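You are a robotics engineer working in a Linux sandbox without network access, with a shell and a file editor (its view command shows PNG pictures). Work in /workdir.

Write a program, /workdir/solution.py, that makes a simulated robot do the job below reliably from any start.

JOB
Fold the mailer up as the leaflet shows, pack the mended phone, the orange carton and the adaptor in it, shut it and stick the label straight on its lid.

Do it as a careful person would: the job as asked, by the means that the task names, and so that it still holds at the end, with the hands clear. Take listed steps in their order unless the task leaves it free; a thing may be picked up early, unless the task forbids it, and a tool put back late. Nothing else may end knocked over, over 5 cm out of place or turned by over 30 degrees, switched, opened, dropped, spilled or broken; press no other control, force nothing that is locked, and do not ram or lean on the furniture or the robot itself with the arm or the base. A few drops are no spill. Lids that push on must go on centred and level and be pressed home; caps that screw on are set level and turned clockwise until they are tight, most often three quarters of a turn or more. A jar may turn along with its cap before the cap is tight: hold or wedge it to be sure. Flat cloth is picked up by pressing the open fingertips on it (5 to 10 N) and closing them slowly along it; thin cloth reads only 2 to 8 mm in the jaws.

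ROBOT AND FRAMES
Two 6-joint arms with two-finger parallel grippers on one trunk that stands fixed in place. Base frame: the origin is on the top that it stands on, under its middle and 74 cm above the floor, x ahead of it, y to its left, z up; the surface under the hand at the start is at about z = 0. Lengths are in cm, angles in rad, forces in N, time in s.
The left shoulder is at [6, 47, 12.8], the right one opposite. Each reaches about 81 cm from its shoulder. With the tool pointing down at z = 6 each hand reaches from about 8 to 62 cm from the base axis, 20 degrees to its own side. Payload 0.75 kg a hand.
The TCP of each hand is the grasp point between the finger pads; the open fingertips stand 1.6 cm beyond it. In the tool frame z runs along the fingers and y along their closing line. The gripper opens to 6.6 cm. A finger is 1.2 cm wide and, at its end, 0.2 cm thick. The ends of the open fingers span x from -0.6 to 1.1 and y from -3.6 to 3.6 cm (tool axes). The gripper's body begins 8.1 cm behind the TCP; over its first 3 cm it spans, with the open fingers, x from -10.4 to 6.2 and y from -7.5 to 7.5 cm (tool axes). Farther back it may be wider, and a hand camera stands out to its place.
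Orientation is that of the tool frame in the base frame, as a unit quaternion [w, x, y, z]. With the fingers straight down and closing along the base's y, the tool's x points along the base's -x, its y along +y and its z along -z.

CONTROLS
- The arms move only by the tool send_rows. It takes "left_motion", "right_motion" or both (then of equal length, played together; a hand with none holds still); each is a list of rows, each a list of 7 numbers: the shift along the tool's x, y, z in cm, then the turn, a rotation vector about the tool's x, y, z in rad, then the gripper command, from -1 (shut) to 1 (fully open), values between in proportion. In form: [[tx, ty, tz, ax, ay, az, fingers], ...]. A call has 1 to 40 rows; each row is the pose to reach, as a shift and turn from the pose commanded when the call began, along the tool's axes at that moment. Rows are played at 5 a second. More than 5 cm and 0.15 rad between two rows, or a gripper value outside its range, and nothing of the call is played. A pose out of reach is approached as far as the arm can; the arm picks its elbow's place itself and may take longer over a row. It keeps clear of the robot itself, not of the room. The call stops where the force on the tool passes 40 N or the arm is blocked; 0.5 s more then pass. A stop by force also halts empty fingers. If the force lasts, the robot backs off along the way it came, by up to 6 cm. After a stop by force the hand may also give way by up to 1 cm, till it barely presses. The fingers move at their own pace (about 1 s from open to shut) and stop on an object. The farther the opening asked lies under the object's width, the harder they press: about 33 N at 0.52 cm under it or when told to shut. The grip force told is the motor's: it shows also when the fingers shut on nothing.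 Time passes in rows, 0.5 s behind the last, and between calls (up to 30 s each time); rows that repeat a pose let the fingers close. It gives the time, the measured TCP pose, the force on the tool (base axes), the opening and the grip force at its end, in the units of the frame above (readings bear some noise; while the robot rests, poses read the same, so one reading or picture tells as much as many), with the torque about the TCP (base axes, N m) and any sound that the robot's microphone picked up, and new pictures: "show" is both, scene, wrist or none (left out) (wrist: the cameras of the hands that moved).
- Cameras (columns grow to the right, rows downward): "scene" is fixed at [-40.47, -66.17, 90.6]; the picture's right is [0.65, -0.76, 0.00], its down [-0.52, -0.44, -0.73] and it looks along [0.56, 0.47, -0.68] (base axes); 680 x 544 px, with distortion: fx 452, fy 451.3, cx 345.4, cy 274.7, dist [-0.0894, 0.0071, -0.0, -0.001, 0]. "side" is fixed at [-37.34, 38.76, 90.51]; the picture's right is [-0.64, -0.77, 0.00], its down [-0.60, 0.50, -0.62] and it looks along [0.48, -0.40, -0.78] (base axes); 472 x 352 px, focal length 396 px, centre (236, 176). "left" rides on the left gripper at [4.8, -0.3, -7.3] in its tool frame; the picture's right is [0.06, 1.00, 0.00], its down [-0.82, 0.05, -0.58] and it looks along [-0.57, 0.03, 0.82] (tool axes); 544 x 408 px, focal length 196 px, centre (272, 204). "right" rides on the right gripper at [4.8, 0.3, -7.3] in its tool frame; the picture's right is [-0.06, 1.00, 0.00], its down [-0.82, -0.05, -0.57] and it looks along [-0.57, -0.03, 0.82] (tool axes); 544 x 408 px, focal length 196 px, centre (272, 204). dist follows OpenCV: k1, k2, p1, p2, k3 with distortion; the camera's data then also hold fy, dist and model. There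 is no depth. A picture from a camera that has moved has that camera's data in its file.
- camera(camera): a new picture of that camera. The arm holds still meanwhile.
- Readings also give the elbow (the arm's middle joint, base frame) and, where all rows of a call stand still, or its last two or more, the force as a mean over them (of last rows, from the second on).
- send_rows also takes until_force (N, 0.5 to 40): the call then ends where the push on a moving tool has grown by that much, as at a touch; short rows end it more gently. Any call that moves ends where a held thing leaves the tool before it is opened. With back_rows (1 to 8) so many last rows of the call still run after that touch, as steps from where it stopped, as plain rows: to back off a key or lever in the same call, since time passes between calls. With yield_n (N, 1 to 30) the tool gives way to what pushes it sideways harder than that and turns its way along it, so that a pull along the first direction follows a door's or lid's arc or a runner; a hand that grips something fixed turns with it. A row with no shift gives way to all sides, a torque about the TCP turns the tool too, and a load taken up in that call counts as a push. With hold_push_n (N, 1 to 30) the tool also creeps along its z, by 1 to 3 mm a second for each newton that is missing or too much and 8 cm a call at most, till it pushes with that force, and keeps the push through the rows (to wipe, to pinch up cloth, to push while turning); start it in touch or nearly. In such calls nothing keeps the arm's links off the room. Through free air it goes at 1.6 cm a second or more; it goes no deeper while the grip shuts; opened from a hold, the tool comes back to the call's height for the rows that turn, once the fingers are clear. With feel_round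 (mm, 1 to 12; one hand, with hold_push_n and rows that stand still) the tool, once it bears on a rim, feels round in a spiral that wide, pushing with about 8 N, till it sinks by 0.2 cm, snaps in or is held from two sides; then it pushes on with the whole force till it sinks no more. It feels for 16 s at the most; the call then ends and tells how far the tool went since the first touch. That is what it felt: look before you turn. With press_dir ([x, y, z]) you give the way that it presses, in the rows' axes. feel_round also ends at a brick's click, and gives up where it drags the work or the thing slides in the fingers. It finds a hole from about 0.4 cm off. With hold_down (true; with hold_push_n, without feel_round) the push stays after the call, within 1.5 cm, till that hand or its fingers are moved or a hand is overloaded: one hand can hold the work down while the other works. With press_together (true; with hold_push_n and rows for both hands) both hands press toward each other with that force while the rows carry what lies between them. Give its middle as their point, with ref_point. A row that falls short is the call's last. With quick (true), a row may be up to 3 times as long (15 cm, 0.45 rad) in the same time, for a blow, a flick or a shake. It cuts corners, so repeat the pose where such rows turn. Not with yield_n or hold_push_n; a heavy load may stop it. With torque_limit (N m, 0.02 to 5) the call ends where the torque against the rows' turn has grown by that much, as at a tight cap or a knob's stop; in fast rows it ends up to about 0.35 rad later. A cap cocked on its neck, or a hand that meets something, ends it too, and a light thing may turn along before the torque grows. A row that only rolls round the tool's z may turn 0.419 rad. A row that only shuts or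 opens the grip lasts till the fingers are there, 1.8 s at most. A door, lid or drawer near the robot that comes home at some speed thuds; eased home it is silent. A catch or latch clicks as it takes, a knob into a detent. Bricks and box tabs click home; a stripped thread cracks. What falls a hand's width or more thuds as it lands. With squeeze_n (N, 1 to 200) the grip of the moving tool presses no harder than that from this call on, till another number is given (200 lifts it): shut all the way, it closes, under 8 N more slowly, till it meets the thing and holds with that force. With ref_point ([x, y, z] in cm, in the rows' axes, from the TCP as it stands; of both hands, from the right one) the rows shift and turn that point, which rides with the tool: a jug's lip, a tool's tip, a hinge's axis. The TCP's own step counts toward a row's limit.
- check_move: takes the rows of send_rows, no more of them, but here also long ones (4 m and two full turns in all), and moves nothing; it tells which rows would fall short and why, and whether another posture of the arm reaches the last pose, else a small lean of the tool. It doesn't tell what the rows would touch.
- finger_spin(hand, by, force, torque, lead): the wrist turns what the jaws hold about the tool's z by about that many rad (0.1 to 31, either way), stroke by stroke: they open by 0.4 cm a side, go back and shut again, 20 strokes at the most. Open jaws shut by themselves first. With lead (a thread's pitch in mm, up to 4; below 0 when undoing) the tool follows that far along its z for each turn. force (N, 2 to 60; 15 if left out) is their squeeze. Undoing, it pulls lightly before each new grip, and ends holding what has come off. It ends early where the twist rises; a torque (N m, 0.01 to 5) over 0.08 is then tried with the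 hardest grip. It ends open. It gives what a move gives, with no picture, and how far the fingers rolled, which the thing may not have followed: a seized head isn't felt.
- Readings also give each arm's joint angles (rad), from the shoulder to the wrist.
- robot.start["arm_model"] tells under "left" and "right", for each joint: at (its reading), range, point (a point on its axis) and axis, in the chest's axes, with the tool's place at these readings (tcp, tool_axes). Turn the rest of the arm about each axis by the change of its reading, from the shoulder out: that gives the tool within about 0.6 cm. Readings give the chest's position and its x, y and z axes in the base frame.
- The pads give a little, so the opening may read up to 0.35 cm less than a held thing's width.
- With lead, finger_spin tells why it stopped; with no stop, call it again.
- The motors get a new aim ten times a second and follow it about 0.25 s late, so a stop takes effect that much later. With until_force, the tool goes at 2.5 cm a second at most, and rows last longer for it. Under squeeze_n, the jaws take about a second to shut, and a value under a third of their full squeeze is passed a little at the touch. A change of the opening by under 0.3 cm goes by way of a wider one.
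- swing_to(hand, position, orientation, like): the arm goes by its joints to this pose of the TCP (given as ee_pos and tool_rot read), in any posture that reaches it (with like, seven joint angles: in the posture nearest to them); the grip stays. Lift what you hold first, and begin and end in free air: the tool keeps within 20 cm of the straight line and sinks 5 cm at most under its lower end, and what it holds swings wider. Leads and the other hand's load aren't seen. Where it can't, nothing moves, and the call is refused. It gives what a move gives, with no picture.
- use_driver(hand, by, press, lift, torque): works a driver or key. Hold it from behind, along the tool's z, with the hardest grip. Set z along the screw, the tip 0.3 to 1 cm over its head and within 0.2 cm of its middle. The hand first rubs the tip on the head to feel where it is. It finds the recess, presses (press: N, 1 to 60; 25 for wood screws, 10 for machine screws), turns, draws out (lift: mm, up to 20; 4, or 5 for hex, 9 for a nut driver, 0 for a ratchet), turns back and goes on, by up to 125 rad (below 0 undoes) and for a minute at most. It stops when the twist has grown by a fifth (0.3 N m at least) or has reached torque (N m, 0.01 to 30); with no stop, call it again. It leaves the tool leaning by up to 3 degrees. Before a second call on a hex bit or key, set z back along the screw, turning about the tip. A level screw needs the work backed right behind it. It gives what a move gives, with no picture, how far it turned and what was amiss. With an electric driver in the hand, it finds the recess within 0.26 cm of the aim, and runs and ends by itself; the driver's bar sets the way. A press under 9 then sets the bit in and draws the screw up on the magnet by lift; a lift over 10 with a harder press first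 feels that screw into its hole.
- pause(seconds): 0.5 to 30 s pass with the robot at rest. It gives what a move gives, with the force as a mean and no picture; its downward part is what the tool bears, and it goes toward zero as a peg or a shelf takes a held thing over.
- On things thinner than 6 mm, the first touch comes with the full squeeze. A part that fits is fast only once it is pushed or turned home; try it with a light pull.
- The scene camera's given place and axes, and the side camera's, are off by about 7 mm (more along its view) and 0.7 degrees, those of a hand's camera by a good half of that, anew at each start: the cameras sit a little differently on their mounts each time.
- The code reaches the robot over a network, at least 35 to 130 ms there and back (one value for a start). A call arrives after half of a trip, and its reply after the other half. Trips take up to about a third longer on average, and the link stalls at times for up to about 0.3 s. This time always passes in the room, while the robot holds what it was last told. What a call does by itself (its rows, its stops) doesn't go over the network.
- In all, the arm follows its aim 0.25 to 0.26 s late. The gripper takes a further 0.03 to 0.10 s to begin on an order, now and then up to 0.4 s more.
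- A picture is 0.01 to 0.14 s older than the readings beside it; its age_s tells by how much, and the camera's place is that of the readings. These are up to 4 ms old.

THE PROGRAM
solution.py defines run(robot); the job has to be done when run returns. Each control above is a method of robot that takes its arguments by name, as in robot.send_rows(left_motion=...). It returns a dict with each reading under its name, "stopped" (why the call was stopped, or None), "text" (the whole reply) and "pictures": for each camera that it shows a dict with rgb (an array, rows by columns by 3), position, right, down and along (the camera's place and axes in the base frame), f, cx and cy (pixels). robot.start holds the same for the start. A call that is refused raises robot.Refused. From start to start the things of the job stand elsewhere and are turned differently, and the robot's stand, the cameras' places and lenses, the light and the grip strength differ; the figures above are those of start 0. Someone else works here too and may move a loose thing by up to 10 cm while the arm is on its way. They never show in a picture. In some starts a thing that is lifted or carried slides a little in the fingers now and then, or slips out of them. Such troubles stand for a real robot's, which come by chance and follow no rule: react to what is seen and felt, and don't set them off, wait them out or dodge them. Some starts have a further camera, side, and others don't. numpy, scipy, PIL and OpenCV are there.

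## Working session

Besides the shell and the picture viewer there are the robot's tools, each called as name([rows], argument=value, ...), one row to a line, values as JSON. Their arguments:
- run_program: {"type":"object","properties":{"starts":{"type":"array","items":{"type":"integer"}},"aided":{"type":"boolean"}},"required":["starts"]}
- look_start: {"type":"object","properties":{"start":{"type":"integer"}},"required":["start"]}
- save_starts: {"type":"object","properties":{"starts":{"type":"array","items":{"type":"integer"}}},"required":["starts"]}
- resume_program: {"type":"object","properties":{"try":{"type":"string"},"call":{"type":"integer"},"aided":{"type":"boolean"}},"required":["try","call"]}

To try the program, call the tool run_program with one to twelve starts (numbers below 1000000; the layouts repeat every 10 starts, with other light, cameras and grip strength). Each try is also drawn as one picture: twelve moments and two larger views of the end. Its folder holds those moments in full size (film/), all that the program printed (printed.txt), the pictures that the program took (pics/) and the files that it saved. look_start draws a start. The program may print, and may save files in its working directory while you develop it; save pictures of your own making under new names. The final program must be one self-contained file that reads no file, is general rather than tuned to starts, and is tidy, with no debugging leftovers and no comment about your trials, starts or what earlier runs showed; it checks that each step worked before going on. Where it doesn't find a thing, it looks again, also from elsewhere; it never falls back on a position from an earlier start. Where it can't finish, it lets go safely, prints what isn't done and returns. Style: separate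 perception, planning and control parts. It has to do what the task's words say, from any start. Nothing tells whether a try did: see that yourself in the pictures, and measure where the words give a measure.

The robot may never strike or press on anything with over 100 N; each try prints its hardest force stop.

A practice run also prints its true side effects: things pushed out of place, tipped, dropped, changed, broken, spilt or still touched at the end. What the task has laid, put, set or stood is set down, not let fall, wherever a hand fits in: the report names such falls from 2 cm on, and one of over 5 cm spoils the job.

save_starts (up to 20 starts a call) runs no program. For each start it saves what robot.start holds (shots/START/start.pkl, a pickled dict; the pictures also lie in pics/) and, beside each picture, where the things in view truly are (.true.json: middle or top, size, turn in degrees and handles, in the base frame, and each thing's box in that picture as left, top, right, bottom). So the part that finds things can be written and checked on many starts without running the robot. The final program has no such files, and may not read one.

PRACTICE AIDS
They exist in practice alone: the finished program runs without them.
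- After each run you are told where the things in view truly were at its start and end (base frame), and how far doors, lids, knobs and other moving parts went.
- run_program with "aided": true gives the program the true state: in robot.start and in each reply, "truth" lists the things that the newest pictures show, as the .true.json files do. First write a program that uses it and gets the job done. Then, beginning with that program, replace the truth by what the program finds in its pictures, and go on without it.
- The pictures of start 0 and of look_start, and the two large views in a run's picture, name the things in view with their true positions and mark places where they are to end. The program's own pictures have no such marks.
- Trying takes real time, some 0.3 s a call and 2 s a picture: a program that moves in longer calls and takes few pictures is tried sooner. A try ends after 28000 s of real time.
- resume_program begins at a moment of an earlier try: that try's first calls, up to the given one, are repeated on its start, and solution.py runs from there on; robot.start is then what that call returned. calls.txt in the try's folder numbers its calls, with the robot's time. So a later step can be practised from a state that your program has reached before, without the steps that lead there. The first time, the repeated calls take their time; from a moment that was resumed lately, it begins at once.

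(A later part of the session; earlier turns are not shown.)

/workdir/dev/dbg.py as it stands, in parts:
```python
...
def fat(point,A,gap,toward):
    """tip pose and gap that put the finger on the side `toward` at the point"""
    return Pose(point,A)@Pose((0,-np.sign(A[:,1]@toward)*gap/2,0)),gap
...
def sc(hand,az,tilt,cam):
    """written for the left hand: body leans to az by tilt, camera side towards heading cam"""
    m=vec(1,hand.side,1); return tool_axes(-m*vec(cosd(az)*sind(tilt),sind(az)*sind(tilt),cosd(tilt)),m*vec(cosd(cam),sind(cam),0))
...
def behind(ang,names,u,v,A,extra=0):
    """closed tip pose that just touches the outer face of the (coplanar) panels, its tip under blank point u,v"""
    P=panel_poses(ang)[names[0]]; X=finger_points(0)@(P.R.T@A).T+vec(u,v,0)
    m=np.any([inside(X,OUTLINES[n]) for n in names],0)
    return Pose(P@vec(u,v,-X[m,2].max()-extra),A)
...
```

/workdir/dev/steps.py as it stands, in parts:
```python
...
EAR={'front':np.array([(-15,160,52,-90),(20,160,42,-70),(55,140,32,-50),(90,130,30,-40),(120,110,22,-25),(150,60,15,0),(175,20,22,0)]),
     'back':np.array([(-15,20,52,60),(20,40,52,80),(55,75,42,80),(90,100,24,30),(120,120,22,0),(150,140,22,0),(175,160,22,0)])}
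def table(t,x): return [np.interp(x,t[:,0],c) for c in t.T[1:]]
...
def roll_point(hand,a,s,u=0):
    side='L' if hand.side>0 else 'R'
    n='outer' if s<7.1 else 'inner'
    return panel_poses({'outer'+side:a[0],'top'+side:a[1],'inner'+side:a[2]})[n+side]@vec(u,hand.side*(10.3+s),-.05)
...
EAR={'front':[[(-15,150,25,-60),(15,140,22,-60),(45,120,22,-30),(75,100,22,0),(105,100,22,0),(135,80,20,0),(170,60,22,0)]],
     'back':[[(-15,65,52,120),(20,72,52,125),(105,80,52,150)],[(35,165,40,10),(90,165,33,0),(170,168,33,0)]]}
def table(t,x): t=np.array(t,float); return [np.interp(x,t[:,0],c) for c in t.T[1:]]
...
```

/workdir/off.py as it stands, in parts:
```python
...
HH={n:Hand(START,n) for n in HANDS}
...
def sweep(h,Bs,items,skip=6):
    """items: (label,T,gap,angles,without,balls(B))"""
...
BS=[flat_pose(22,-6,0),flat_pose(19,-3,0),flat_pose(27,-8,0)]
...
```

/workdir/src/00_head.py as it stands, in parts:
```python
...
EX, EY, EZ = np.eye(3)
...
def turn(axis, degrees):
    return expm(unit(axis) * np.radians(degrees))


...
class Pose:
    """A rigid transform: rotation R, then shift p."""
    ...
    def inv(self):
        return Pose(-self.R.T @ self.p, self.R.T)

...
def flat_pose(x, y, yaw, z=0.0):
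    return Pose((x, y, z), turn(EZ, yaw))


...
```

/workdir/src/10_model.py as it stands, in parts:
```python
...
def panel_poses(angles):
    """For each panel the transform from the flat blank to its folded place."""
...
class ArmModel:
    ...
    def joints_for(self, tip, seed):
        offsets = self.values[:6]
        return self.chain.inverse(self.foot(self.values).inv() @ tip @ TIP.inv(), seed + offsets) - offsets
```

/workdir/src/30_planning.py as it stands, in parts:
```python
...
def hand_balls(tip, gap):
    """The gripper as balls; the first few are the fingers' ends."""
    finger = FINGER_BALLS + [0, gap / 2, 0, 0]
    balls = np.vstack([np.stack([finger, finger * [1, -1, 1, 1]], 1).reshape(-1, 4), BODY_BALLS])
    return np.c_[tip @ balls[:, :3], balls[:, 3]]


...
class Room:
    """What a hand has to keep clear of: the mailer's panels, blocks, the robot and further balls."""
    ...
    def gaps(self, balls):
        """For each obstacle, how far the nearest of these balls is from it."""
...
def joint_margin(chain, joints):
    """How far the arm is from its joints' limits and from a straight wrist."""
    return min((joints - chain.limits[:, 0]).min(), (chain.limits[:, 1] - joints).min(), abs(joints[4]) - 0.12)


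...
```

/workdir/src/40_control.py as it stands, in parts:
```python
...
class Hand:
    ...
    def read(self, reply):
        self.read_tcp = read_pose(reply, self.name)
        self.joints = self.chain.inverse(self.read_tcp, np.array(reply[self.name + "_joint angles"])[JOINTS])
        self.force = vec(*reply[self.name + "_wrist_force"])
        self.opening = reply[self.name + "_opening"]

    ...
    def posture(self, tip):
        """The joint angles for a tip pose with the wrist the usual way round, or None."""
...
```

```bash
cd /workdir && cat >> off.py <<'EOF'
exec(open('/workdir/dev/steps.py').read())
def best_hold(o,Bs,scenes,us=(-3,-1.5,0),vs=(2,4.5,7),top=5,z=.4,azs=range(60,200,20),tilts=(0,15,25,35,45)):
    """scenes: (angles, worker balls in mailer frame or None); v is towards the holder's side"""
    rooms=[]
    for a,b in scenes:
        r=Room({},Pose(),a,without=['base']); r.balls=b if b is not None else np.array([[0,0,99,1.]]); rooms.append(r)
    res=[]
    for u in us:
      for v in vs:
        for az in azs:
          for t in tilts:
            for cam in range(-180,180,30):
                T=Pose((u,o.side*v,z),sc(o,az,t,cam)); b=hand_balls(T,0)[8:]; worst=9
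                for r in rooms:
                    g=r.gaps(b); g.pop('table'); worst=min(worst,min(g.values()))
                    if worst<.3: break
                else: res.append((worst,u,v,az,t,cam,T))
    res.sort(key=lambda r:-r[0]); n=0
    for r in res:
        qs=[o.posture(B@r[6]) for B in Bs]
        if all(q is not None for q in qs):
            m=min(joint_margin(o.chain,q) for q in qs)
            if m>.25:
                print(round(r[0],2),r[1:6],round(m,2)); n+=1
                if n>=top: break
EOF
python3 - <<'EOF'
p='/workdir/dev/steps.py'; s=open(p).read()
s+='''
ROLL=[(10,0,13.7,45,4,1),(25,4,13.2,45,4,1),(45,6,12.8,45,4,1),(60,8,12.6,45,4,1),(75,10,12.5,45,4,1),(90,12,12.5,45,4,1),(91,20,12.5,45,4,1),(91,28,12.4,45,4,1),(91,34,12.3,38,2,1),(91,39,12.3,25,0,1),
      (91,44,12.3,10,0,-1),(90,48,12.3,0,2,-1),(90,52,12.3,0,6.4,-1),(90,62,12.3,0,5.2,-1),(90,72,12.3,0,3.6,-1),(90,82,12.3,0,2.4,-1),(90,90,12.3,0,1.3,-1)]
def roll_pose(h,o,a,s,t,g,f,u=-1.2): return fat(roll_point(h,(o,a,a),s,u),turn(EY,-5)@sc(h,90,t,0),g,f*h.side*EY)
def kick_pose(h,which,w,a,back=0):
    side='L' if h.side>0 else 'R'; name=which+'ear'+side; su=1 if which=='back' else -1
    tilt,hh=(40,3.8) if which=='back' else (20,4.2)
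    G=panel_poses({which:90})[which].inv()@Pose((su*6.15,h.side*13.6,.15+hh),sc(h,90,tilt,90))
    return panel_poses({which:w,name:a})[name]@G@Pose((0,0,-back))
def ear_pose(h,which,tb,a,wall=86):
    name=which+'ear'+('L' if h.side>0 else 'R')
    return behind({which:wall,name:a},[name],(1 if which=='back' else -1)*9.15,h.side*14.3,sc(h,*table(tb,a)))
'''
open(p,'w').write(s)
EOF
cat > t1.py <<'EOF'
exec(open('off.py').read())
L,R=HH['left'],HH['right']
W={'front':86,'back':88,'frontearR':-60,'backearR':-60}
E={**W,'frontearL':90,'backearL':90}
it=[(w,*roll_pose(L,*w),{**E,'outerL':w[0],'topL':w[1],'innerL':w[1]},['innerL','topL','outerL'],None) for w in ROLL]
sweep(L,BS,it)
print('roll holder'); best_hold(R,BS,[(a,hand_balls(T,g)) for _,T,g,a,_,_ in it[5::2]],us=(-2,0),vs=(2,4.5))
print('ear holder')
sc_=[({**W,'back':92},hand_balls(ear_pose(L,w,tb,a),0)) for w in EAR for tb in EAR[w] for a in (tb[-1][0],tb[-1][0]-40,tb[-1][0]-80)]
best_hold(R,BS,sc_,us=(-2,0),vs=(2,4.5,7))
print('kick holder')
best_hold(L,BS,[({'front':92,'back':94},hand_balls(kick_pose(R,w,90,a),3)) for w in ('front','back') for a in (0,-50,-100)],us=(-2,0),vs=(2,4.5))
EOF
time python3 t1.py
```

```text
(10, 0, 13.7, 45, 4, 1) [-1.32 22.41  3.74] 0.31 0.30 0.37 | table 2.9 lid 6.9 wingR 6.9
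(25, 4, 13.2, 45, 4, 1) [-1.32 20.57  7.67] 0.17 0.11 0.19 | table 6.9 lid 7.0 wingL 7.0
(45, 6, 12.8, 45, 4, 1) [-1.32 17.24 11.21] -0.25 -0.34 -0.15 | wingL 6.9 lid 7.0 wingR 7.0
(60, 8, 12.6, 45, 4, 1) [-1.32 14.05 12.97] -0.47 -0.56 -0.35 | wingL 6.3 lid 7.2 tuck 7.2
(75, 10, 12.5, 45, 4, 1) [-1.32 10.57 13.81] -0.63 -0.71 -0.51 | wingL 4.8 lid 6.8 tuck 7.0
(90, 12, 12.5, 45, 4, 1) [-1.32  7.01 13.72] -0.74 -0.81 -0.62 | wingL 3.8 lid 4.8 tuck 4.8
(91, 20, 12.5, 45, 4, 1) [-1.32  5.58 12.99] -0.75 -0.82 -0.63 | wingL 3.1 lid 3.6 tuck 3.7
(91, 28, 12.4, 45, 4, 1) [-1.32  4.67 11.94] -0.73 -0.78 -0.62 | wingL 2.5 lid 2.9 tuck 3.2
(91, 34, 12.3, 38, 2, 1) [-1.25  4.86 10.24] -1.00 -1.07 -0.87 | wingL 2.2 lid 2.5 tuck 2.8
(91, 39, 12.3, 25, 0, 1) [-1.2   5.35  8.84] -1.26 -1.33 -1.15 | wingL 2.2 lid 2.2 tuck 2.4
(91, 44, 12.3, 10, 0, -1) [-1.2   5.19  8.02] -1.38 -1.44 -1.29 | lid 2.3 tuck 2.5 wingL 3.0
(90, 48, 12.3, 0, 2, -1) [-1.2   6.28  7.45] -1.42 -1.47 -1.32 | lid 2.3 tuck 2.7 frontearL 3.2
(90, 52, 12.3, 0, 6.4, -1) [-1.2   8.53  6.79] -1.41 -1.46 -1.32 | lid 2.2 wingL 2.3 frontearL 2.9
(90, 62, 12.3, 0, 5.2, -1) [-1.2   8.44  5.23] -1.41 -1.47 -1.32 | frontearL 1.4 backearL 2.1 lid 2.2
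(90, 72, 12.3, 0, 3.6, -1) [-1.2   8.63  3.94] -1.42 -1.47 -1.32 | frontearL 0.3 backearL 1.2 lid 2.1
(90, 82, 12.3, 0, 2.4, -1) [-1.2   9.37  3.08] -1.42 -1.47 -1.32 | frontearL 0.4 backearL 1.2 wingL 2.1
(90, 90, 12.3, 0, 1.3, -1) [-1.2  10.05  2.75] -1.41 -1.47 -1.32 | frontearL 0.4 backearL 1.1 wingL 2.1
roll holder
1.83 (-2, 4.5, 80, 45, -60) 0.35
1.78 (-2, 4.5, 80, 25, 30) 0.35
1.71 (-2, 4.5, 80, 15, 30) 0.53
1.66 (-2, 4.5, 80, 35, 30) 0.26
1.54 (-2, 4.5, 100, 15, 0) 0.47
ear holder
1.63 (-2, 7, 100, 15, 0) 0.44
1.61 (-2, 4.5, 80, 45, -60) 0.35
1.35 (0, 7, 140, 15, -30) 0.47
1.33 (0, 7, 140, 25, 0) 0.25
1.22 (0, 7, 140, 15, 30) 0.47
kick holder
1.28 (0, 2, 160, 15, 0) 0.47
1.28 (0, 4.5, 160, 15, 0) 0.55
1.15 (0, 4.5, 180, 15, 0) 0.49
1.11 (0, 2, 140, 15, -30) 0.52
1.11 (0, 4.5, 140, 15, -30) 0.6
real	0m5.525s
user	0m5.043s
sys	0m0.151s
```

```bash
cd /workdir && cat > t1.py <<'EOF'
exec(open('off.py').read())
for h in HH.values():
  for B in ([flat_pose(22,-6,0),flat_pose(19,-3,0),flat_pose(27,-8,0)] if h.side>0 else [flat_pose(22,5,0),flat_pose(27,2,0)]):
    for az,t,cam in ((90,45,0),(90,45,45),(90,35,30),(90,30,20),(90,25,10),(100,35,30),(110,40,40),(110,30,20)):
        q=None; out=[]
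        for o,a,s,_,g,f in ROLL[:8]:
            T,g=fat(roll_point(h,(o,a,a),s,-1.2),sc(h,az,t,cam),g,h.side*EY)
            q=h.model.joints_for(B@T,q) if q is not None else h.posture(B@T)
            if q is None: break
            out.append(q)
        if out: out=np.array(out); print(h.name,B.p[:2],az,t,cam,'j4',out[[0,3,-1],3],'j5',out[:,4].min().round(2),'j6',out[[0,3,-1],5],'j3',out[:,2].max().round(2))
print(h.chain.limits.T)
EOF
python3 t1.py
```

```text
left [22. -6.] 90 45 0 j4 [1.56 0.88 0.75] j5 0.43 j6 [2.56 3.49 3.71] j3 2.59
left [22. -6.] 90 35 30 j4 [1.01 0.5  0.39] j5 0.45 j6 [-2.69 -1.98 -1.79] j3 2.47
left [22. -6.] 90 30 20 j4 [0.73 0.36 0.28] j5 0.47 j6 [-2.52 -1.97 -1.81] j3 2.42
left [22. -6.] 90 25 10 j4 [0.5  0.26 0.2 ] j5 0.51 j6 [-2.41 -2.01 -1.87] j3 2.37
left [22. -6.] 100 35 30 j4 [0.96 0.31 0.19] j5 0.31 j6 [-2.6  -1.78 -1.59] j3 2.51
left [22. -6.] 110 30 20 j4 [ 0.29  0.02 -0.05] j5 0.28 j6 [-1.98 -1.61 -1.48] j3 2.47
left [19. -3.] 90 45 0 j4 [1.58 0.85 0.76] j5 0.38 j6 [2.54 3.54 3.72] j3 2.74
left [19. -3.] 90 35 30 j4 [1.03 0.47 0.38] j5 0.44 j6 [-2.7  -1.93 -1.75] j3 2.61
left [19. -3.] 90 30 20 j4 [0.74 0.34 0.26] j5 0.45 j6 [-2.51 -1.92 -1.76] j3 2.56
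left [19. -3.] 90 25 10 j4 [0.5  0.24 0.18] j5 0.49 j6 [-2.38 -1.96 -1.83] j3 2.51
left [19. -3.] 100 35 30 j4 [0.95 0.26 0.14] j5 0.28 j6 [-2.56 -1.7  -1.51] j3 2.65
left [19. -3.] 110 30 20 j4 [ 0.18 -0.03 -0.1 ] j5 0.26 j6 [-1.83 -1.52 -1.4 ] j3 2.6
left [27. -8.] 90 45 0 j4 [1.43 0.89 0.76] j5 0.52 j6 [2.63 3.42 3.65] j3 2.42
left [27. -8.] 90 35 30 j4 [0.95 0.53 0.42] j5 0.52 j6 [-2.7  -2.08 -1.87] j3 2.3
left [27. -8.] 90 30 20 j4 [0.72 0.4  0.31] j5 0.54 j6 [-2.58 -2.08 -1.89] j3 2.25
left [27. -8.] 90 25 10 j4 [0.51 0.29 0.23] j5 0.58 j6 [-2.5  -2.11 -1.96] j3 2.2
left [27. -8.] 100 35 30 j4 [0.94 0.39 0.26] j5 0.38 j6 [-2.65 -1.93 -1.72] j3 2.35
left [27. -8.] 110 40 40 j4 [1.38 0.26 0.08] j5 0.22 j6 [-2.94 -1.67 -1.41] j3 2.45
left [27. -8.] 110 30 20 j4 [0.43 0.11 0.03] j5 0.33 j6 [-2.23 -1.78 -1.62] j3 2.32
right [22.  5.] 90 45 0 j4 [1.54 0.89 0.77] j5 0.43 j6 [2.55 3.47 3.67] j3 2.62
right [22.  5.] 90 35 30 j4 [1.01 0.51 0.4 ] j5 0.47 j6 [-2.72 -2.   -1.81] j3 2.5
right [22.  5.] 90 30 20 j4 [0.74 0.37 0.29] j5 0.48 j6 [-2.55 -1.99 -1.82] j3 2.45
right [22.  5.] 90 25 10 j4 [0.52 0.26 0.2 ] j5 0.52 j6 [-2.44 -2.03 -1.88] j3 2.4
right [22.  5.] 100 35 30 j4 [0.98 0.32 0.2 ] j5 0.32 j6 [-2.63 -1.81 -1.6 ] j3 2.54
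right [22.  5.] 110 30 20 j4 [ 0.32  0.03 -0.04] j5 0.28 j6 [-2.04 -1.63 -1.49] j3 2.5
right [27.  2.] 90 45 0 j4 [1.35 0.95 0.88] j5 0.54 j6 [2.54 3.27 3.46] j3 2.54
right [27.  2.] 90 35 30 j4 [0.97 0.6  0.51] j5 0.6 j6 [-2.87 -2.23 -2.02] j3 2.44
right [27.  2.] 90 30 20 j4 [0.77 0.46 0.37] j5 0.59 j6 [-2.77 -2.22 -2.02] j3 2.4
right [27.  2.] 90 25 10 j4 [0.58 0.34 0.27] j5 0.61 j6 [-2.7  -2.24 -2.06] j3 2.36
right [27.  2.] 100 35 30 j4 [1.01 0.48 0.35] j5 0.47 j6 [-2.87 -2.1  -1.86] j3 2.49
right [27.  2.] 110 30 20 j4 [0.62 0.19 0.08] j5 0.36 j6 [-2.54 -1.92 -1.72] j3 2.48
[[-3.05 -1.82  0.03 -3.05 -1.83 -3.05]
 [ 3.05  1.22  3.11  3.05  2.2   3.05]]
```

```bash
cd /workdir; ls; ls src dev; wc -l src/*.py dev/dbg.py dev/steps.py
```

```text
an1.py
an2.py
an3.py
an4.py
an5.py
an6.py
an7.py
an8.py
dev
geo.py
lay.py
mk.sh
mont.py
off.py
pics
rect0.py
runs
shots
show_truth.py
solution.py
src
start0
t1.py
dev:
base.py
col.py
dbg.py
e1.py
e10.py
e11.py
e12.py
e13.py
e14.py
e15.py
e16.py
e17.py
e18.py
e19.py
e2.py
e20.py
e21.py
e22.py
e23.py
e24.py
e25.py
e26.py
e27.py
e28.py
e29.py
e3.py
e30.py
e31.py
e4.py
e5.py
e6.py
e7.py
e8.py
e9.py
kin.py
model.py
steps.py

src:
00_head.py
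10_model.py
20_vision.py
30_planning.py
40_control.py
  111 src/00_head.py
  157 src/10_model.py
  247 src/20_vision.py
  154 src/30_planning.py
  168 src/40_control.py
  139 dev/dbg.py
  131 dev/steps.py
 1107 total
```

```bash
cd /workdir; cat src/00_head.py src/10_model.py src/30_planning.py src/40_control.py
```

```text
"""Fold a roll-end mailer, pack three things in it, shut it and label it.

The file has five parts: geometry, models, perception, control and the job.
Lengths are in cm, forces in N, panel angles in degrees, joint angles in rad.
"""
import cv2
import numpy as np
from scipy.ndimage import map_coordinates
from scipy.spatial.distance import cdist
from scipy.spatial.transform import Rotation


class Failed(Exception):
    """A step could not be done."""


# =============================================================================
# Geometry
# =============================================================================

EX, EY, EZ = np.eye(3)


def vec(*values):
    return np.array(values, float)


def unit(v):
    v = np.asarray(v, float)
    return v / np.linalg.norm(v)


def expm(rotvec):
    """Rotation matrix of a rotation vector."""
    angle = np.sqrt(rotvec @ rotvec)
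    if angle < 1e-12:
        return np.eye(3)
    x, y, z = rotvec / angle
    k = np.array([[0, -z, y], [z, 0, -x], [-y, x, 0]])
    return np.eye(3) + np.sin(angle) * k + (1 - np.cos(angle)) * k @ k


def logm(matrix):
    """Rotation vector of a rotation matrix."""
    return Rotation.from_matrix(matrix).as_rotvec()


def turn(axis, degrees):
    return expm(unit(axis) * np.radians(degrees))


def sind(degrees):
    return np.sin(np.radians(degrees))


def cosd(degrees):
    return np.cos(np.radians(degrees))


def heading(v):
    return np.degrees(np.arctan2(v[1], v[0]))


def wrap(degrees, period=360.0):
    return (degrees + period / 2) % period - period / 2


class Pose:
    """A rigid transform: rotation R, then shift p."""

    def __init__(self, p=(0, 0, 0), R=np.eye(3)):
        self.p, self.R = np.array(p, float), np.array(R, float)

    def __matmul__(self, other):
        if isinstance(other, Pose):
            return Pose(self.p + self.R @ other.p, self.R @ other.R)
        return np.asarray(other, float) @ self.R.T + self.p

    def inv(self):
        return Pose(-self.R.T @ self.p, self.R.T)

    def shifted(self, shift):
        return Pose(self.p + shift, self.R)

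    def nudged(self, delta):
        """Shifted by delta[:3] and turned about its own origin by delta[3:]."""
        return Pose(self.p + delta[:3], expm(delta[3:]) @ self.R)

    def minus(self, other):
        """The nudge that takes the other pose to this one."""
        return np.r_[self.p - other.p, logm(self.R @ other.R.T)]

    @property
    def yaw(self):
        return heading(self.R[:, 0])


def flat_pose(x, y, yaw, z=0.0):
    return Pose((x, y, z), turn(EZ, yaw))


def hinge(point, axis, degrees):
    """The transform that turns about a line."""
    rot = turn(axis, degrees)
    return Pose(point - rot @ np.asarray(point, float), rot)


def jacobian(function, x, step=1e-5):
    value = function(x)
    return value, np.array([(function(x + d) - value) / step for d in np.eye(len(x)) * step]).T


# =============================================================================
# Models: the mailer, the gripper and the arms
# =============================================================================

# The mailer's frame has its origin under the middle of the base, x (u) towards
# the lid, y (v) to the left and z up.
CARD = 0.3
HALF_DEPTH, HALF_WIDTH, WALL = 6.15, 10.3, 7.1
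LID_LENGTH, LID_HALF_WIDTH = 11.95, 9.2
SIDES = {"L": 1, "R": -1}


def _make_panels():
    """name: (parent, point on the crease, its axis, outline in the flat blank)."""
    panels = {
        "base": (None, None, None, [(-6.15, -10.3), (6.15, -10.3), (6.15, 10.3), (-6.15, 10.3)]),
        "front": ("base", (-6.15, 0), (0, 1),
                  [(-6.15, -10), (-6.15, 10), (-13.25, 10), (-13.25, 1.1), (-12.5, 0.8),
                   (-12.15, 0), (-12.5, -0.8), (-13.25, -1.1), (-13.25, -10)]),
        "back": ("base", (6.15, 0), (0, -1), [(6.15, -10), (13.25, -10), (13.25, 10), (6.15, 10)]),
        "lid": ("back", (13.25, 0), (0, -1), [(13.25, -9.2), (25.2, -9.2), (25.2, 9.2), (13.25, 9.2)]),
        "tuck": ("lid", (25.2, 0), (0, -1),
                 [(25.2, -8.8), (29.9, -8.8), (31.25, -8.2), (31.8, -6.8), (31.8, 6.8),
                  (31.25, 8.2), (29.9, 8.8), (25.2, 8.8)]),
    }
    ear = [(6.5, 10), (13.0, 10), (12.85, 13.2), (11.45, 15.7), (6.9, 15.7), (6.5, 15.2)]
    wing = [(13.6, 9.2), (24.5, 9.2), (22.4, 15.4), (18.6, 15.4), (16.6, 14.2), (15.1, 12.75), (14.1, 11.2)]
    for side, s in SIDES.items():
        def add(name, parent, crease, outline, su=1):
            mirrored = [(su * u, s * v) for u, v in outline][::s * su]
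            panels[name + side] = (parent, (0, s * crease), (s, 0), mirrored)
        add("outer", "base", 10.3, [(-6.27, 10.3), (6.27, 10.3), (6.27, 17.4), (-6.27, 17.4)])
        add("top", "outer" + side, 17.4, [(-5.85, 17.4), (5.85, 17.4), (5.85, 18.1), (-5.85, 18.1)])
        add("inner", "top" + side, 18.1, [(-5.85, 18.1), (5.85, 18.1), (5.55, 24.95), (-5.55, 24.95)])
        add("frontear", "front", 10.0, ear, -1)
        add("backear", "back", 10.0, ear)
        add("wing", "lid", 9.2, wing)
    return panels


PANELS = _make_panels()
OUTLINES = {name: np.array([(u, v, CARD / 2) for u, v in panel[3]]) for name, panel in PANELS.items()}


def panel_poses(angles):
    """For each panel the transform from the flat blank to its folded place."""
    poses = {"base": Pose()}
    for name, (parent, point, axis, _) in PANELS.items():
        if parent:
            angle = angles.get(name, 0.0)
            poses[name] = poses[parent]
            if angle:
                poses[name] = poses[parent] @ hinge(vec(*point, CARD / 2), vec(*axis, 0), angle)
    return poses


# Poses of a hand are those of its tip: the point between the fingers' ends.
TIP = Pose((0.23, 0, 1.65))
FULL_OPENING = 6.6
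FINGER_HALF_WIDTH, FINGER_END = 0.5, 0.23


def tool_axes(along, camera_side):
    """Tool axes with the fingers along one direction and the camera towards another."""
    z = unit(along)
    x = unit(camera_side - z * (z @ camera_side))
    return np.column_stack([x, np.cross(z, x), z])


DOWN = tool_axes(-EZ, -EX)
JOINTS = [0, 1, 3, 4, 5, 6]
JOINT_STIFFNESS = vec(8000, 26500, 22700, 1000, 3700, 1040)  # N cm / rad


class Chain:
    """An arm's nominal kinematics, as its motors read it."""

    def __init__(self, start, hand):
        model, chest = start["arm_model"][hand], vec(*start["chest position"])
        self.home = np.array(model["at"])[JOINTS]
        self.limits = np.array(model["range"])[JOINTS]
        self.points = np.array(model["point"])[JOINTS] + chest
        self.axes = np.array([unit(a) for a in np.array(model["axis"])[JOINTS]])
        self.tcp = Pose(chest + model["tcp"], Rotation.from_matrix(np.array(model["tool_axes"]).T).as_matrix())

    def links(self, q):
        """The TCP's pose, and a point and the axis of each joint."""
        rot, shift, points, axes = np.eye(3), np.zeros(3), [], []
        for point, axis, angle in zip(self.points, self.axes, q - self.home):
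            points.append(rot @ point + shift)
            axes.append(rot @ axis)
            step = expm(axis * angle)
            shift = shift + rot @ (point - step @ point)
            rot = rot @ step
        return Pose(shift, rot) @ self.tcp, np.array(points), np.array(axes)

    def forward(self, q):
        return self.links(q)[0]

    def inverse(self, goal, seed):
        q = np.array(seed, float)
        for _ in range(80):
            pose, points, axes = self.links(q)
            error = goal.minus(pose) * [1, 1, 1, 20, 20, 20]
            if np.abs(error).max() < 1e-3:
                break
            jac = np.vstack([np.cross(axes, pose.p - points).T, 20 * axes.T])
            step = np.linalg.solve(jac.T @ jac + 0.01 * np.eye(6), jac.T @ error)
            q += step * min(1.0, 0.3 / np.abs(step).max())
        return q

    def sag_and_play(self, q):
        """Per joint: how far it hangs from its aim, and half the width of its dead band."""
        pose, points, axes = self.links(q)
        lever = np.einsum("ij,ij->i", axes, np.cross(pose @ vec(-1, 0, -11) - points, -EZ))
        sag = vec(0, 0.38 * lever[1], 9.7, 1.1 * lever[3], 0.4 * lever[4], 0)
        play = vec(1.8, 0.29 * abs(lever[1]), 9.0, 3.6, 4.2, 4.5)
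        return sag / 1000, play / 1000

    def deflection(self, q, force):
        """How far each joint's aim has to lead it for the tip to push with this force."""
        pose, points, axes = self.links(q)
        return np.cross(axes, pose @ TIP.p - points) @ force / JOINT_STIFFNESS


class ArmModel:
    """Where an arm's tip and camera truly are at given motor readings.

    The 17 calibration values are the joints' offsets, a shift and tilt of the
    arm's foot, and the error of the camera's mount.
    """

    SPREAD = np.r_[[0.015] * 3, [0.04] * 3, [0.25] * 3, [0.005] * 2, [0.6, 0.6, 1.0], [0.006] * 3]

    def __init__(self, chain, mount):
        self.chain, self.nominal_mount = chain, mount
        self.values = np.zeros(17)

    def foot(self, values):
        rot, point = expm(np.r_[values[9:11], 0]), self.chain.points[0]
        return Pose(point - rot @ point + values[6:9], rot)

    def tcp(self, q, values):
        return self.foot(values) @ self.chain.forward(q + values[:6])

    def tip(self, q):
        return self.tcp(q, self.values) @ TIP

    def camera(self, q, values=None):
        values = self.values if values is None else values
        return self.tcp(q, values) @ self.nominal_mount.nudged(values[11:])

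    def joints_for(self, tip, seed):
        offsets = self.values[:6]
        return self.chain.inverse(self.foot(self.values).inv() @ tip @ TIP.inv(), seed + offsets) - offsets


# =============================================================================
# Planning: what is in the way, and paths round it
# =============================================================================

def _finger_balls():
    """(x, y, z, radius) of balls that fill a shut finger, in the tip's frame."""
    rows = [(0, 0.15, -0.4, 0.45), (0, 0.3, -1.2, 0.6)]
    for depth, columns in ((2.2, 2), (3.4, 2), (4.8, 2), (6.4, 3), (8.3, 3)):
        inner, outer = 0.073 * depth, min(0.23 + 0.34 * depth, 2.6)
        radius = (outer - inner) / 2 + 0.2
        for x in np.linspace(-min(0.5 + 0.31 * depth, 2.6) + radius, 0.5 + 0.33 * min(depth, 6.4) - radius, columns):
            rows.append((x, (inner + outer) / 2, -depth, radius))
    return np.array(rows)


FINGER_BALLS = _finger_balls()
BODY_BALLS = np.array([(x, y, -11.2, 1.7) for x in (-0.9, 1.4) for y in np.linspace(-6.1, 6.1, 6)]
                      + [(3.5, 0, -9.9, 1.1), (5.2, 0, -9.7, 1.2)]
                      + [(0, 0, -depth, 3.4) for depth in (13.5, 16.5, 19.5, 22)]
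                      + [(-5, 0, -14.3, 2.3), (-8.4, -0.6, -14, 2.4), (-8.4, 0.6, -14, 2.4)])
FINGERTIP_BALLS = 4


def hand_balls(tip, gap):
    """The gripper as balls; the first few are the fingers' ends."""
    finger = FINGER_BALLS + [0, gap / 2, 0, 0]
    balls = np.vstack([np.stack([finger, finger * [1, -1, 1, 1]], 1).reshape(-1, 4), BODY_BALLS])
    return np.c_[tip @ balls[:, :3], balls[:, 3]]


def ball_row(start, end, radius, count):
    return np.c_[np.linspace(start, end, count), np.full(count, radius)]


def arm_balls(model, joints, gap):
    """The gripper and the forearm as balls."""
    tcp, points, _ = model.chain.links(joints + model.values[:6])
    foot = model.foot(model.values)
    return np.vstack([hand_balls(foot @ tcp @ TIP, gap), ball_row(foot @ points[4], foot @ points[2], 3.6, 9)[1:]])


def _distance_map(outline, cell=0.2, border=8):
    """The distance from a panel's outline on a grid, and the grid's first corner."""
    corner = outline[:, :2].min(0) - border
    outside = np.ones(((outline[:, :2].max(0) + border - corner) / cell).astype(int)[::-1], np.uint8)
    cv2.fillPoly(outside, [((outline[:, :2] - corner) / cell).round().astype(np.int32)], 0)
    return cv2.distanceTransform(outside, cv2.DIST_L2, 5) * cell, corner, cell


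DISTANCE_MAPS = {name: _distance_map(outline) for name, outline in OUTLINES.items()}
TRUNK_BALLS = np.vstack([ball_row((0, 0, 1), (0, 0, 6), 4.9, 3), ball_row((-1, 0, 10), (-14, 0, 50), 2.8, 16)]
                        + [[(6, 47 * s, 4, 8.5), (6, 47 * s, 13, 6)] for s in (1, -1)])
BACK_BOARD_X = 59.0


class Block:
    """An upright box that stands on the table."""

    def __init__(self, x, y, yaw, size):
        self.pose, self.size = flat_pose(x, y, yaw, size[2] / 2), vec(*size)

    def distances(self, points):
        beyond = np.abs(self.pose.inv() @ points) - self.size / 2
        return np.linalg.norm(np.maximum(beyond, 0), axis=1) + np.minimum(beyond.max(1), 0)


class Room:
    """What a hand has to keep clear of: the mailer's panels, blocks, the robot and further balls."""

    def __init__(self, blocks, mailer=None, angles=None, balls=(), without=()):
        self.blocks, self.balls = blocks, np.vstack([TRUNK_BALLS, *balls])
        self.panels = {name: (mailer @ pose).inv() for name, pose in panel_poses(angles).items()
                       if name not in without} if mailer else {}

    def gaps(self, balls):
        """For each obstacle, how far the nearest of these balls is from it."""
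        centres, radii = balls[:, :3], balls[:, 3]
        found = {"table": (centres[:, 2] - radii).min(), "board": (BACK_BOARD_X - centres[:, 0] - radii).min(),
                 "robot": (cdist(centres, self.balls[:, :3]) - radii[:, None] - self.balls[:, 3]).min()}
        for name, block in self.blocks.items():
            found[name] = (block.distances(centres) - radii).min()
        for name, to_panel in self.panels.items():
            local, (distances, corner, cell) = to_panel @ centres, DISTANCE_MAPS[name]
            column, row = np.clip((local[:, :2] - corner) / cell + 0.5, 0, vec(*distances.shape[::-1]) - 1).astype(int).T
            found[name] = (np.hypot(distances[row, column], local[:, 2] - CARD / 2) - CARD / 2 - radii).min()
        return found

    def clearance(self, balls):
        return min(self.gaps(balls).values())


def joint_margin(chain, joints):
    """How far the arm is from its joints' limits and from a straight wrist."""
    return min((joints - chain.limits[:, 0]).min(), (chain.limits[:, 1] - joints).min(), abs(joints[4]) - 0.12)


JOINT_REACH = vec(45, 45, 35, 20, 22, 11)


def plan_route(model, start, goal, gap, room, margin=1.5):
    """Joint angles that lead from start to goal through free air, or None.

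    Two trees grow towards each other. Near its ends the route may be as close
    to things as the ends are themselves.
    """
    def apart(a, b):
        return np.linalg.norm((a - b) * JOINT_REACH, axis=-1)

    ends = [(q, min(room.clearance(arm_balls(model, q, gap)) - 0.2, margin)) for q in (start, goal)]

    def free(q):
        needed = min([margin] + [least + 0.1 * apart(q, end) for end, least in ends])
        return joint_margin(model.chain, q) > 0.03 and room.clearance(arm_balls(model, q, gap)) >= needed

    def advance(a, b, limit=np.inf):
        """The farthest free point on the way from a to b."""
        count, last = int(apart(a, b) / 1.2) + 1, a
        for k in range(1, count + 1):
            q = a + (b - a) * k / count
            if k * 1.2 > limit or not free(q):
                return last
            last = q
        return b

    def shorten(route):
        """Leaves out corners, and cuts across those that stay."""
        for cut in (0.5, 0.3, 0.2):
            k = 0
            while k < len(route) - 2:
                far = next((j for j in range(len(route) - 1, k + 1, -1) if advance(route[k], route[j]) is route[j]), k + 1)
                route = route[:k + 1] + route[far:]
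                k += 1
            for k in range(len(route) - 2, 0, -1):
                a, b = (route[k] + (route[k + side] - route[k]) * cut for side in (-1, 1))
                if advance(a, b) is b:
                    route = route[:k] + [a, b] + route[k + 1:]
        return route[1:]

    random = np.random.default_rng(0)
    trees = [[[start]], [[goal]]]
    for attempt in range(600):
        grown, other = trees[attempt % 2], trees[1 - attempt % 2]
        target = start if attempt == 0 else start + (goal - start) * random.random() + random.normal(
            0, 8 + attempt / 20, 6) / JOINT_REACH - [0, 0.1, 0.2, 0, 0, 0]
        branch = min(grown, key=lambda path: apart(path[-1], target))
        branch = branch + [advance(branch[-1], target, 15)]
        grown.append(branch)
        meeting = min(other, key=lambda path: apart(path[-1], branch[-1]))
        reached = advance(meeting[-1], branch[-1])
        if reached is branch[-1]:
            return shorten((branch + meeting[::-1])[::1 if attempt % 2 == 0 else -1])
        other.append(meeting + [reached])
    return None

# =============================================================================
# Control
# =============================================================================

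HANDS = {"left": 1, "right": -1}
ROW_TIME = 0.2


def read_pose(reply, hand):
    w, x, y, z = reply[hand + "_tool_rot"]
    return Pose(reply[hand + "_ee_pos"], Rotation.from_quat([x, y, z, w]).as_matrix())


class Hand:
    """One arm: its model, its latest readings, what it was told and what is wanted of it."""

    def __init__(self, start, name):
        self.name, self.side = name, HANDS[name]
        self.chain = Chain(start, name)
        camera = View(start["pictures"][name], name).pose
        self.model = ArmModel(self.chain, read_pose(start, name).inv() @ camera)
        self.read(start)
        self.accept_place()
        self.gap = self.opening

    def read(self, reply):
        self.read_tcp = read_pose(reply, self.name)
        self.joints = self.chain.inverse(self.read_tcp, np.array(reply[self.name + "_joint angles"])[JOINTS])
        self.force = vec(*reply[self.name + "_wrist_force"])
        self.opening = reply[self.name + "_opening"]

    def accept_place(self):
        """After a stop the robot aims at where it stands."""
        self.aim, self.wanted = self.read_tcp, self.joints.copy()
        self.lean, self.push = np.zeros(6), np.zeros(3)

    @property
    def tip(self):
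        return self.model.tip(self.joints)

    @property
    def goal(self):
        return self.model.tip(self.wanted)

    def aim_for(self, joints):
        """The TCP pose to command so that the joints, with their sag and friction, get to these angles."""
        step = joints - self.wanted
        self.lean = np.where(np.abs(step) > 3e-4, np.sign(step), self.lean)
        self.wanted = joints
        sag, play = self.chain.sag_and_play(joints)
        lead = self.chain.deflection(joints, self.push)
        self.lean = np.where(np.abs(lead) > 0.2 * play, np.sign(lead), self.lean)
        return self.chain.forward(joints - sag + self.lean * play + lead)

    def solve(self, tip, seed):
        joints, limits = self.model.joints_for(tip, seed), self.chain.limits
        if (np.abs(self.model.tip(joints).minus(tip)).max() > 0.02
                or (joints < limits[:, 0] + 0.04).any() or (joints > limits[:, 1] - 0.04).any()):
            raise Failed(f"the {self.name} hand cannot reach {tip.p.round(1)} (joints {joints.round(2)})")
        return joints

    def line(self, waypoints, speed):
        """Rows (joints, opening) along straight lines through tip poses, or (pose, opening) pairs."""
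        rows, pose, joints, gap = [], self.goal, self.wanted, self.gap
        for waypoint in waypoints:
            end, end_gap = waypoint if isinstance(waypoint, tuple) else (waypoint, gap)
            delta = end.minus(pose)
            count = int(max(np.linalg.norm(delta[:3]) / min(speed * ROW_TIME, 3.0), np.linalg.norm(delta[3:]) / 0.1,
                            abs(end_gap - gap) / 1.4)) + 1
            for k in range(1, count + 1):
                joints = self.solve(pose.nudged(delta * k / count), joints)
                rows.append((joints, gap + (end_gap - gap) * k / count))
            pose, gap = end, end_gap
        return rows

    def posture(self, tip):
        """The joint angles for a tip pose with the wrist the usual way round, or None."""
        to_tip = tip.p - self.chain.points[0]
        for roll in (0, 2, -2):
            seed = vec(self.chain.home[0], 0.1, 2.0, 0, 1.0, roll)
            seed[0] += np.radians(heading(to_tip) - heading(self.chain.tcp.p - self.chain.points[0]))
            joints = self.model.joints_for(tip, seed)
            joints[[3, 5]] = wrap(joints[[3, 5]], 2 * np.pi)
            if np.abs(self.model.tip(joints).minus(tip)).max() < 0.02 and joints[4] > 0:
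                return joints if joint_margin(self.chain, joints) > 0.04 else None
        return None

    def through(self, route, gap, speed):
        """Rows along straight lines in joint space."""
        rows, joints = [], self.wanted
        for end in route:
            count = int(np.linalg.norm((end - joints) * JOINT_REACH) / (speed * ROW_TIME)) + 1
            rows += [(joints + (end - joints) * k / count, gap) for k in range(1, count + 1)]
            joints = end
        return rows

    def balls(self):
        return arm_balls(self.model, self.joints, self.gap)


class Rig:
    """Both arms and the cameras."""

    def __init__(self, robot):
        self.robot = robot
        self.hands = {name: Hand(robot.start, name) for name in HANDS}
        self.left, self.right = self.hands["left"], self.hands["right"]
        self.reply = robot.start

    def take(self, reply):
        self.reply = reply
        for hand in self.hands.values():
            hand.read(reply)
        return reply

    def look(self, name):
        picture = self.robot.camera(camera=name)["pictures"][name]
        if name not in HANDS:
            return View(picture, name)
        hand = self.hands[name]
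        view = View(picture, name, hand.joints, hand.opening)
        view.pose = hand.model.camera(hand.joints)
        return view

    def swing(self, hand, tip, seed=None):
        """Goes through free air by the joints; this also makes the commanded pose known."""
        joints = hand.model.joints_for(tip, hand.wanted if seed is None else seed)
        hand.aim = hand.aim_for(joints)
        x, y, z, w = Rotation.from_matrix(hand.aim.R).as_quat().tolist()
        reply = self.take(self.robot.swing_to(hand=hand.name, position=hand.aim.p.tolist(), orientation=[w, x, y, z],
                                              like=np.insert(joints, 2, 0.0).tolist()))
        if reply["stopped"]:
            hand.accept_place()
        return not reply["stopped"]

    def play(self, paths, **options):
        """Plays rows for one hand or both together. Tells whether they ran to their end."""
        rows, last = [], {hand: hand.aim for hand in paths}
        for k in range(max(len(path) for path in paths.values())):
            row = {hand: path[min(k, len(path) - 1)] for hand, path in paths.items()}
            aims = {hand: hand.aim_for(joints) for hand, (joints, _) in row.items()}
            steps = {hand: aims[hand].minus(last[hand]) for hand in paths}
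            parts = int(max(max(np.linalg.norm(d[:3]) / 4.8, np.linalg.norm(d[3:]) / 0.145) for d in steps.values())) + 1
            rows += [{hand: (last[hand].nudged(steps[hand] * i / parts), row[hand][1]) for hand in paths}
                     for i in range(1, parts + 1)]
            last = aims
        for first in range(0, len(rows), 40):
            motions = {}
            for hand in paths:
                to_tool, motion = hand.aim.inv(), []
                for row in rows[first:first + 40]:
                    hand.aim, hand.gap = row[hand]
                    step = to_tool @ hand.aim
                    grip = float(np.clip(2 * hand.gap / FULL_OPENING - 1, -1, 1))
                    motion.append([*step.p.tolist(), *logm(step.R).tolist(), grip])
                motions[hand.name + "_motion"] = motion
            if self.take(self.robot.send_rows(**motions, **options))["stopped"]:
                for hand in paths:
                    hand.accept_place()
                return False
            if "out of reach" in self.reply["text"]:
                raise Failed("an arm fell short of its path")
        return True

    def move(self, hand, *waypoints, speed=15.0, **options):
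        return self.play({hand: hand.line(waypoints, speed)}, **options)
```

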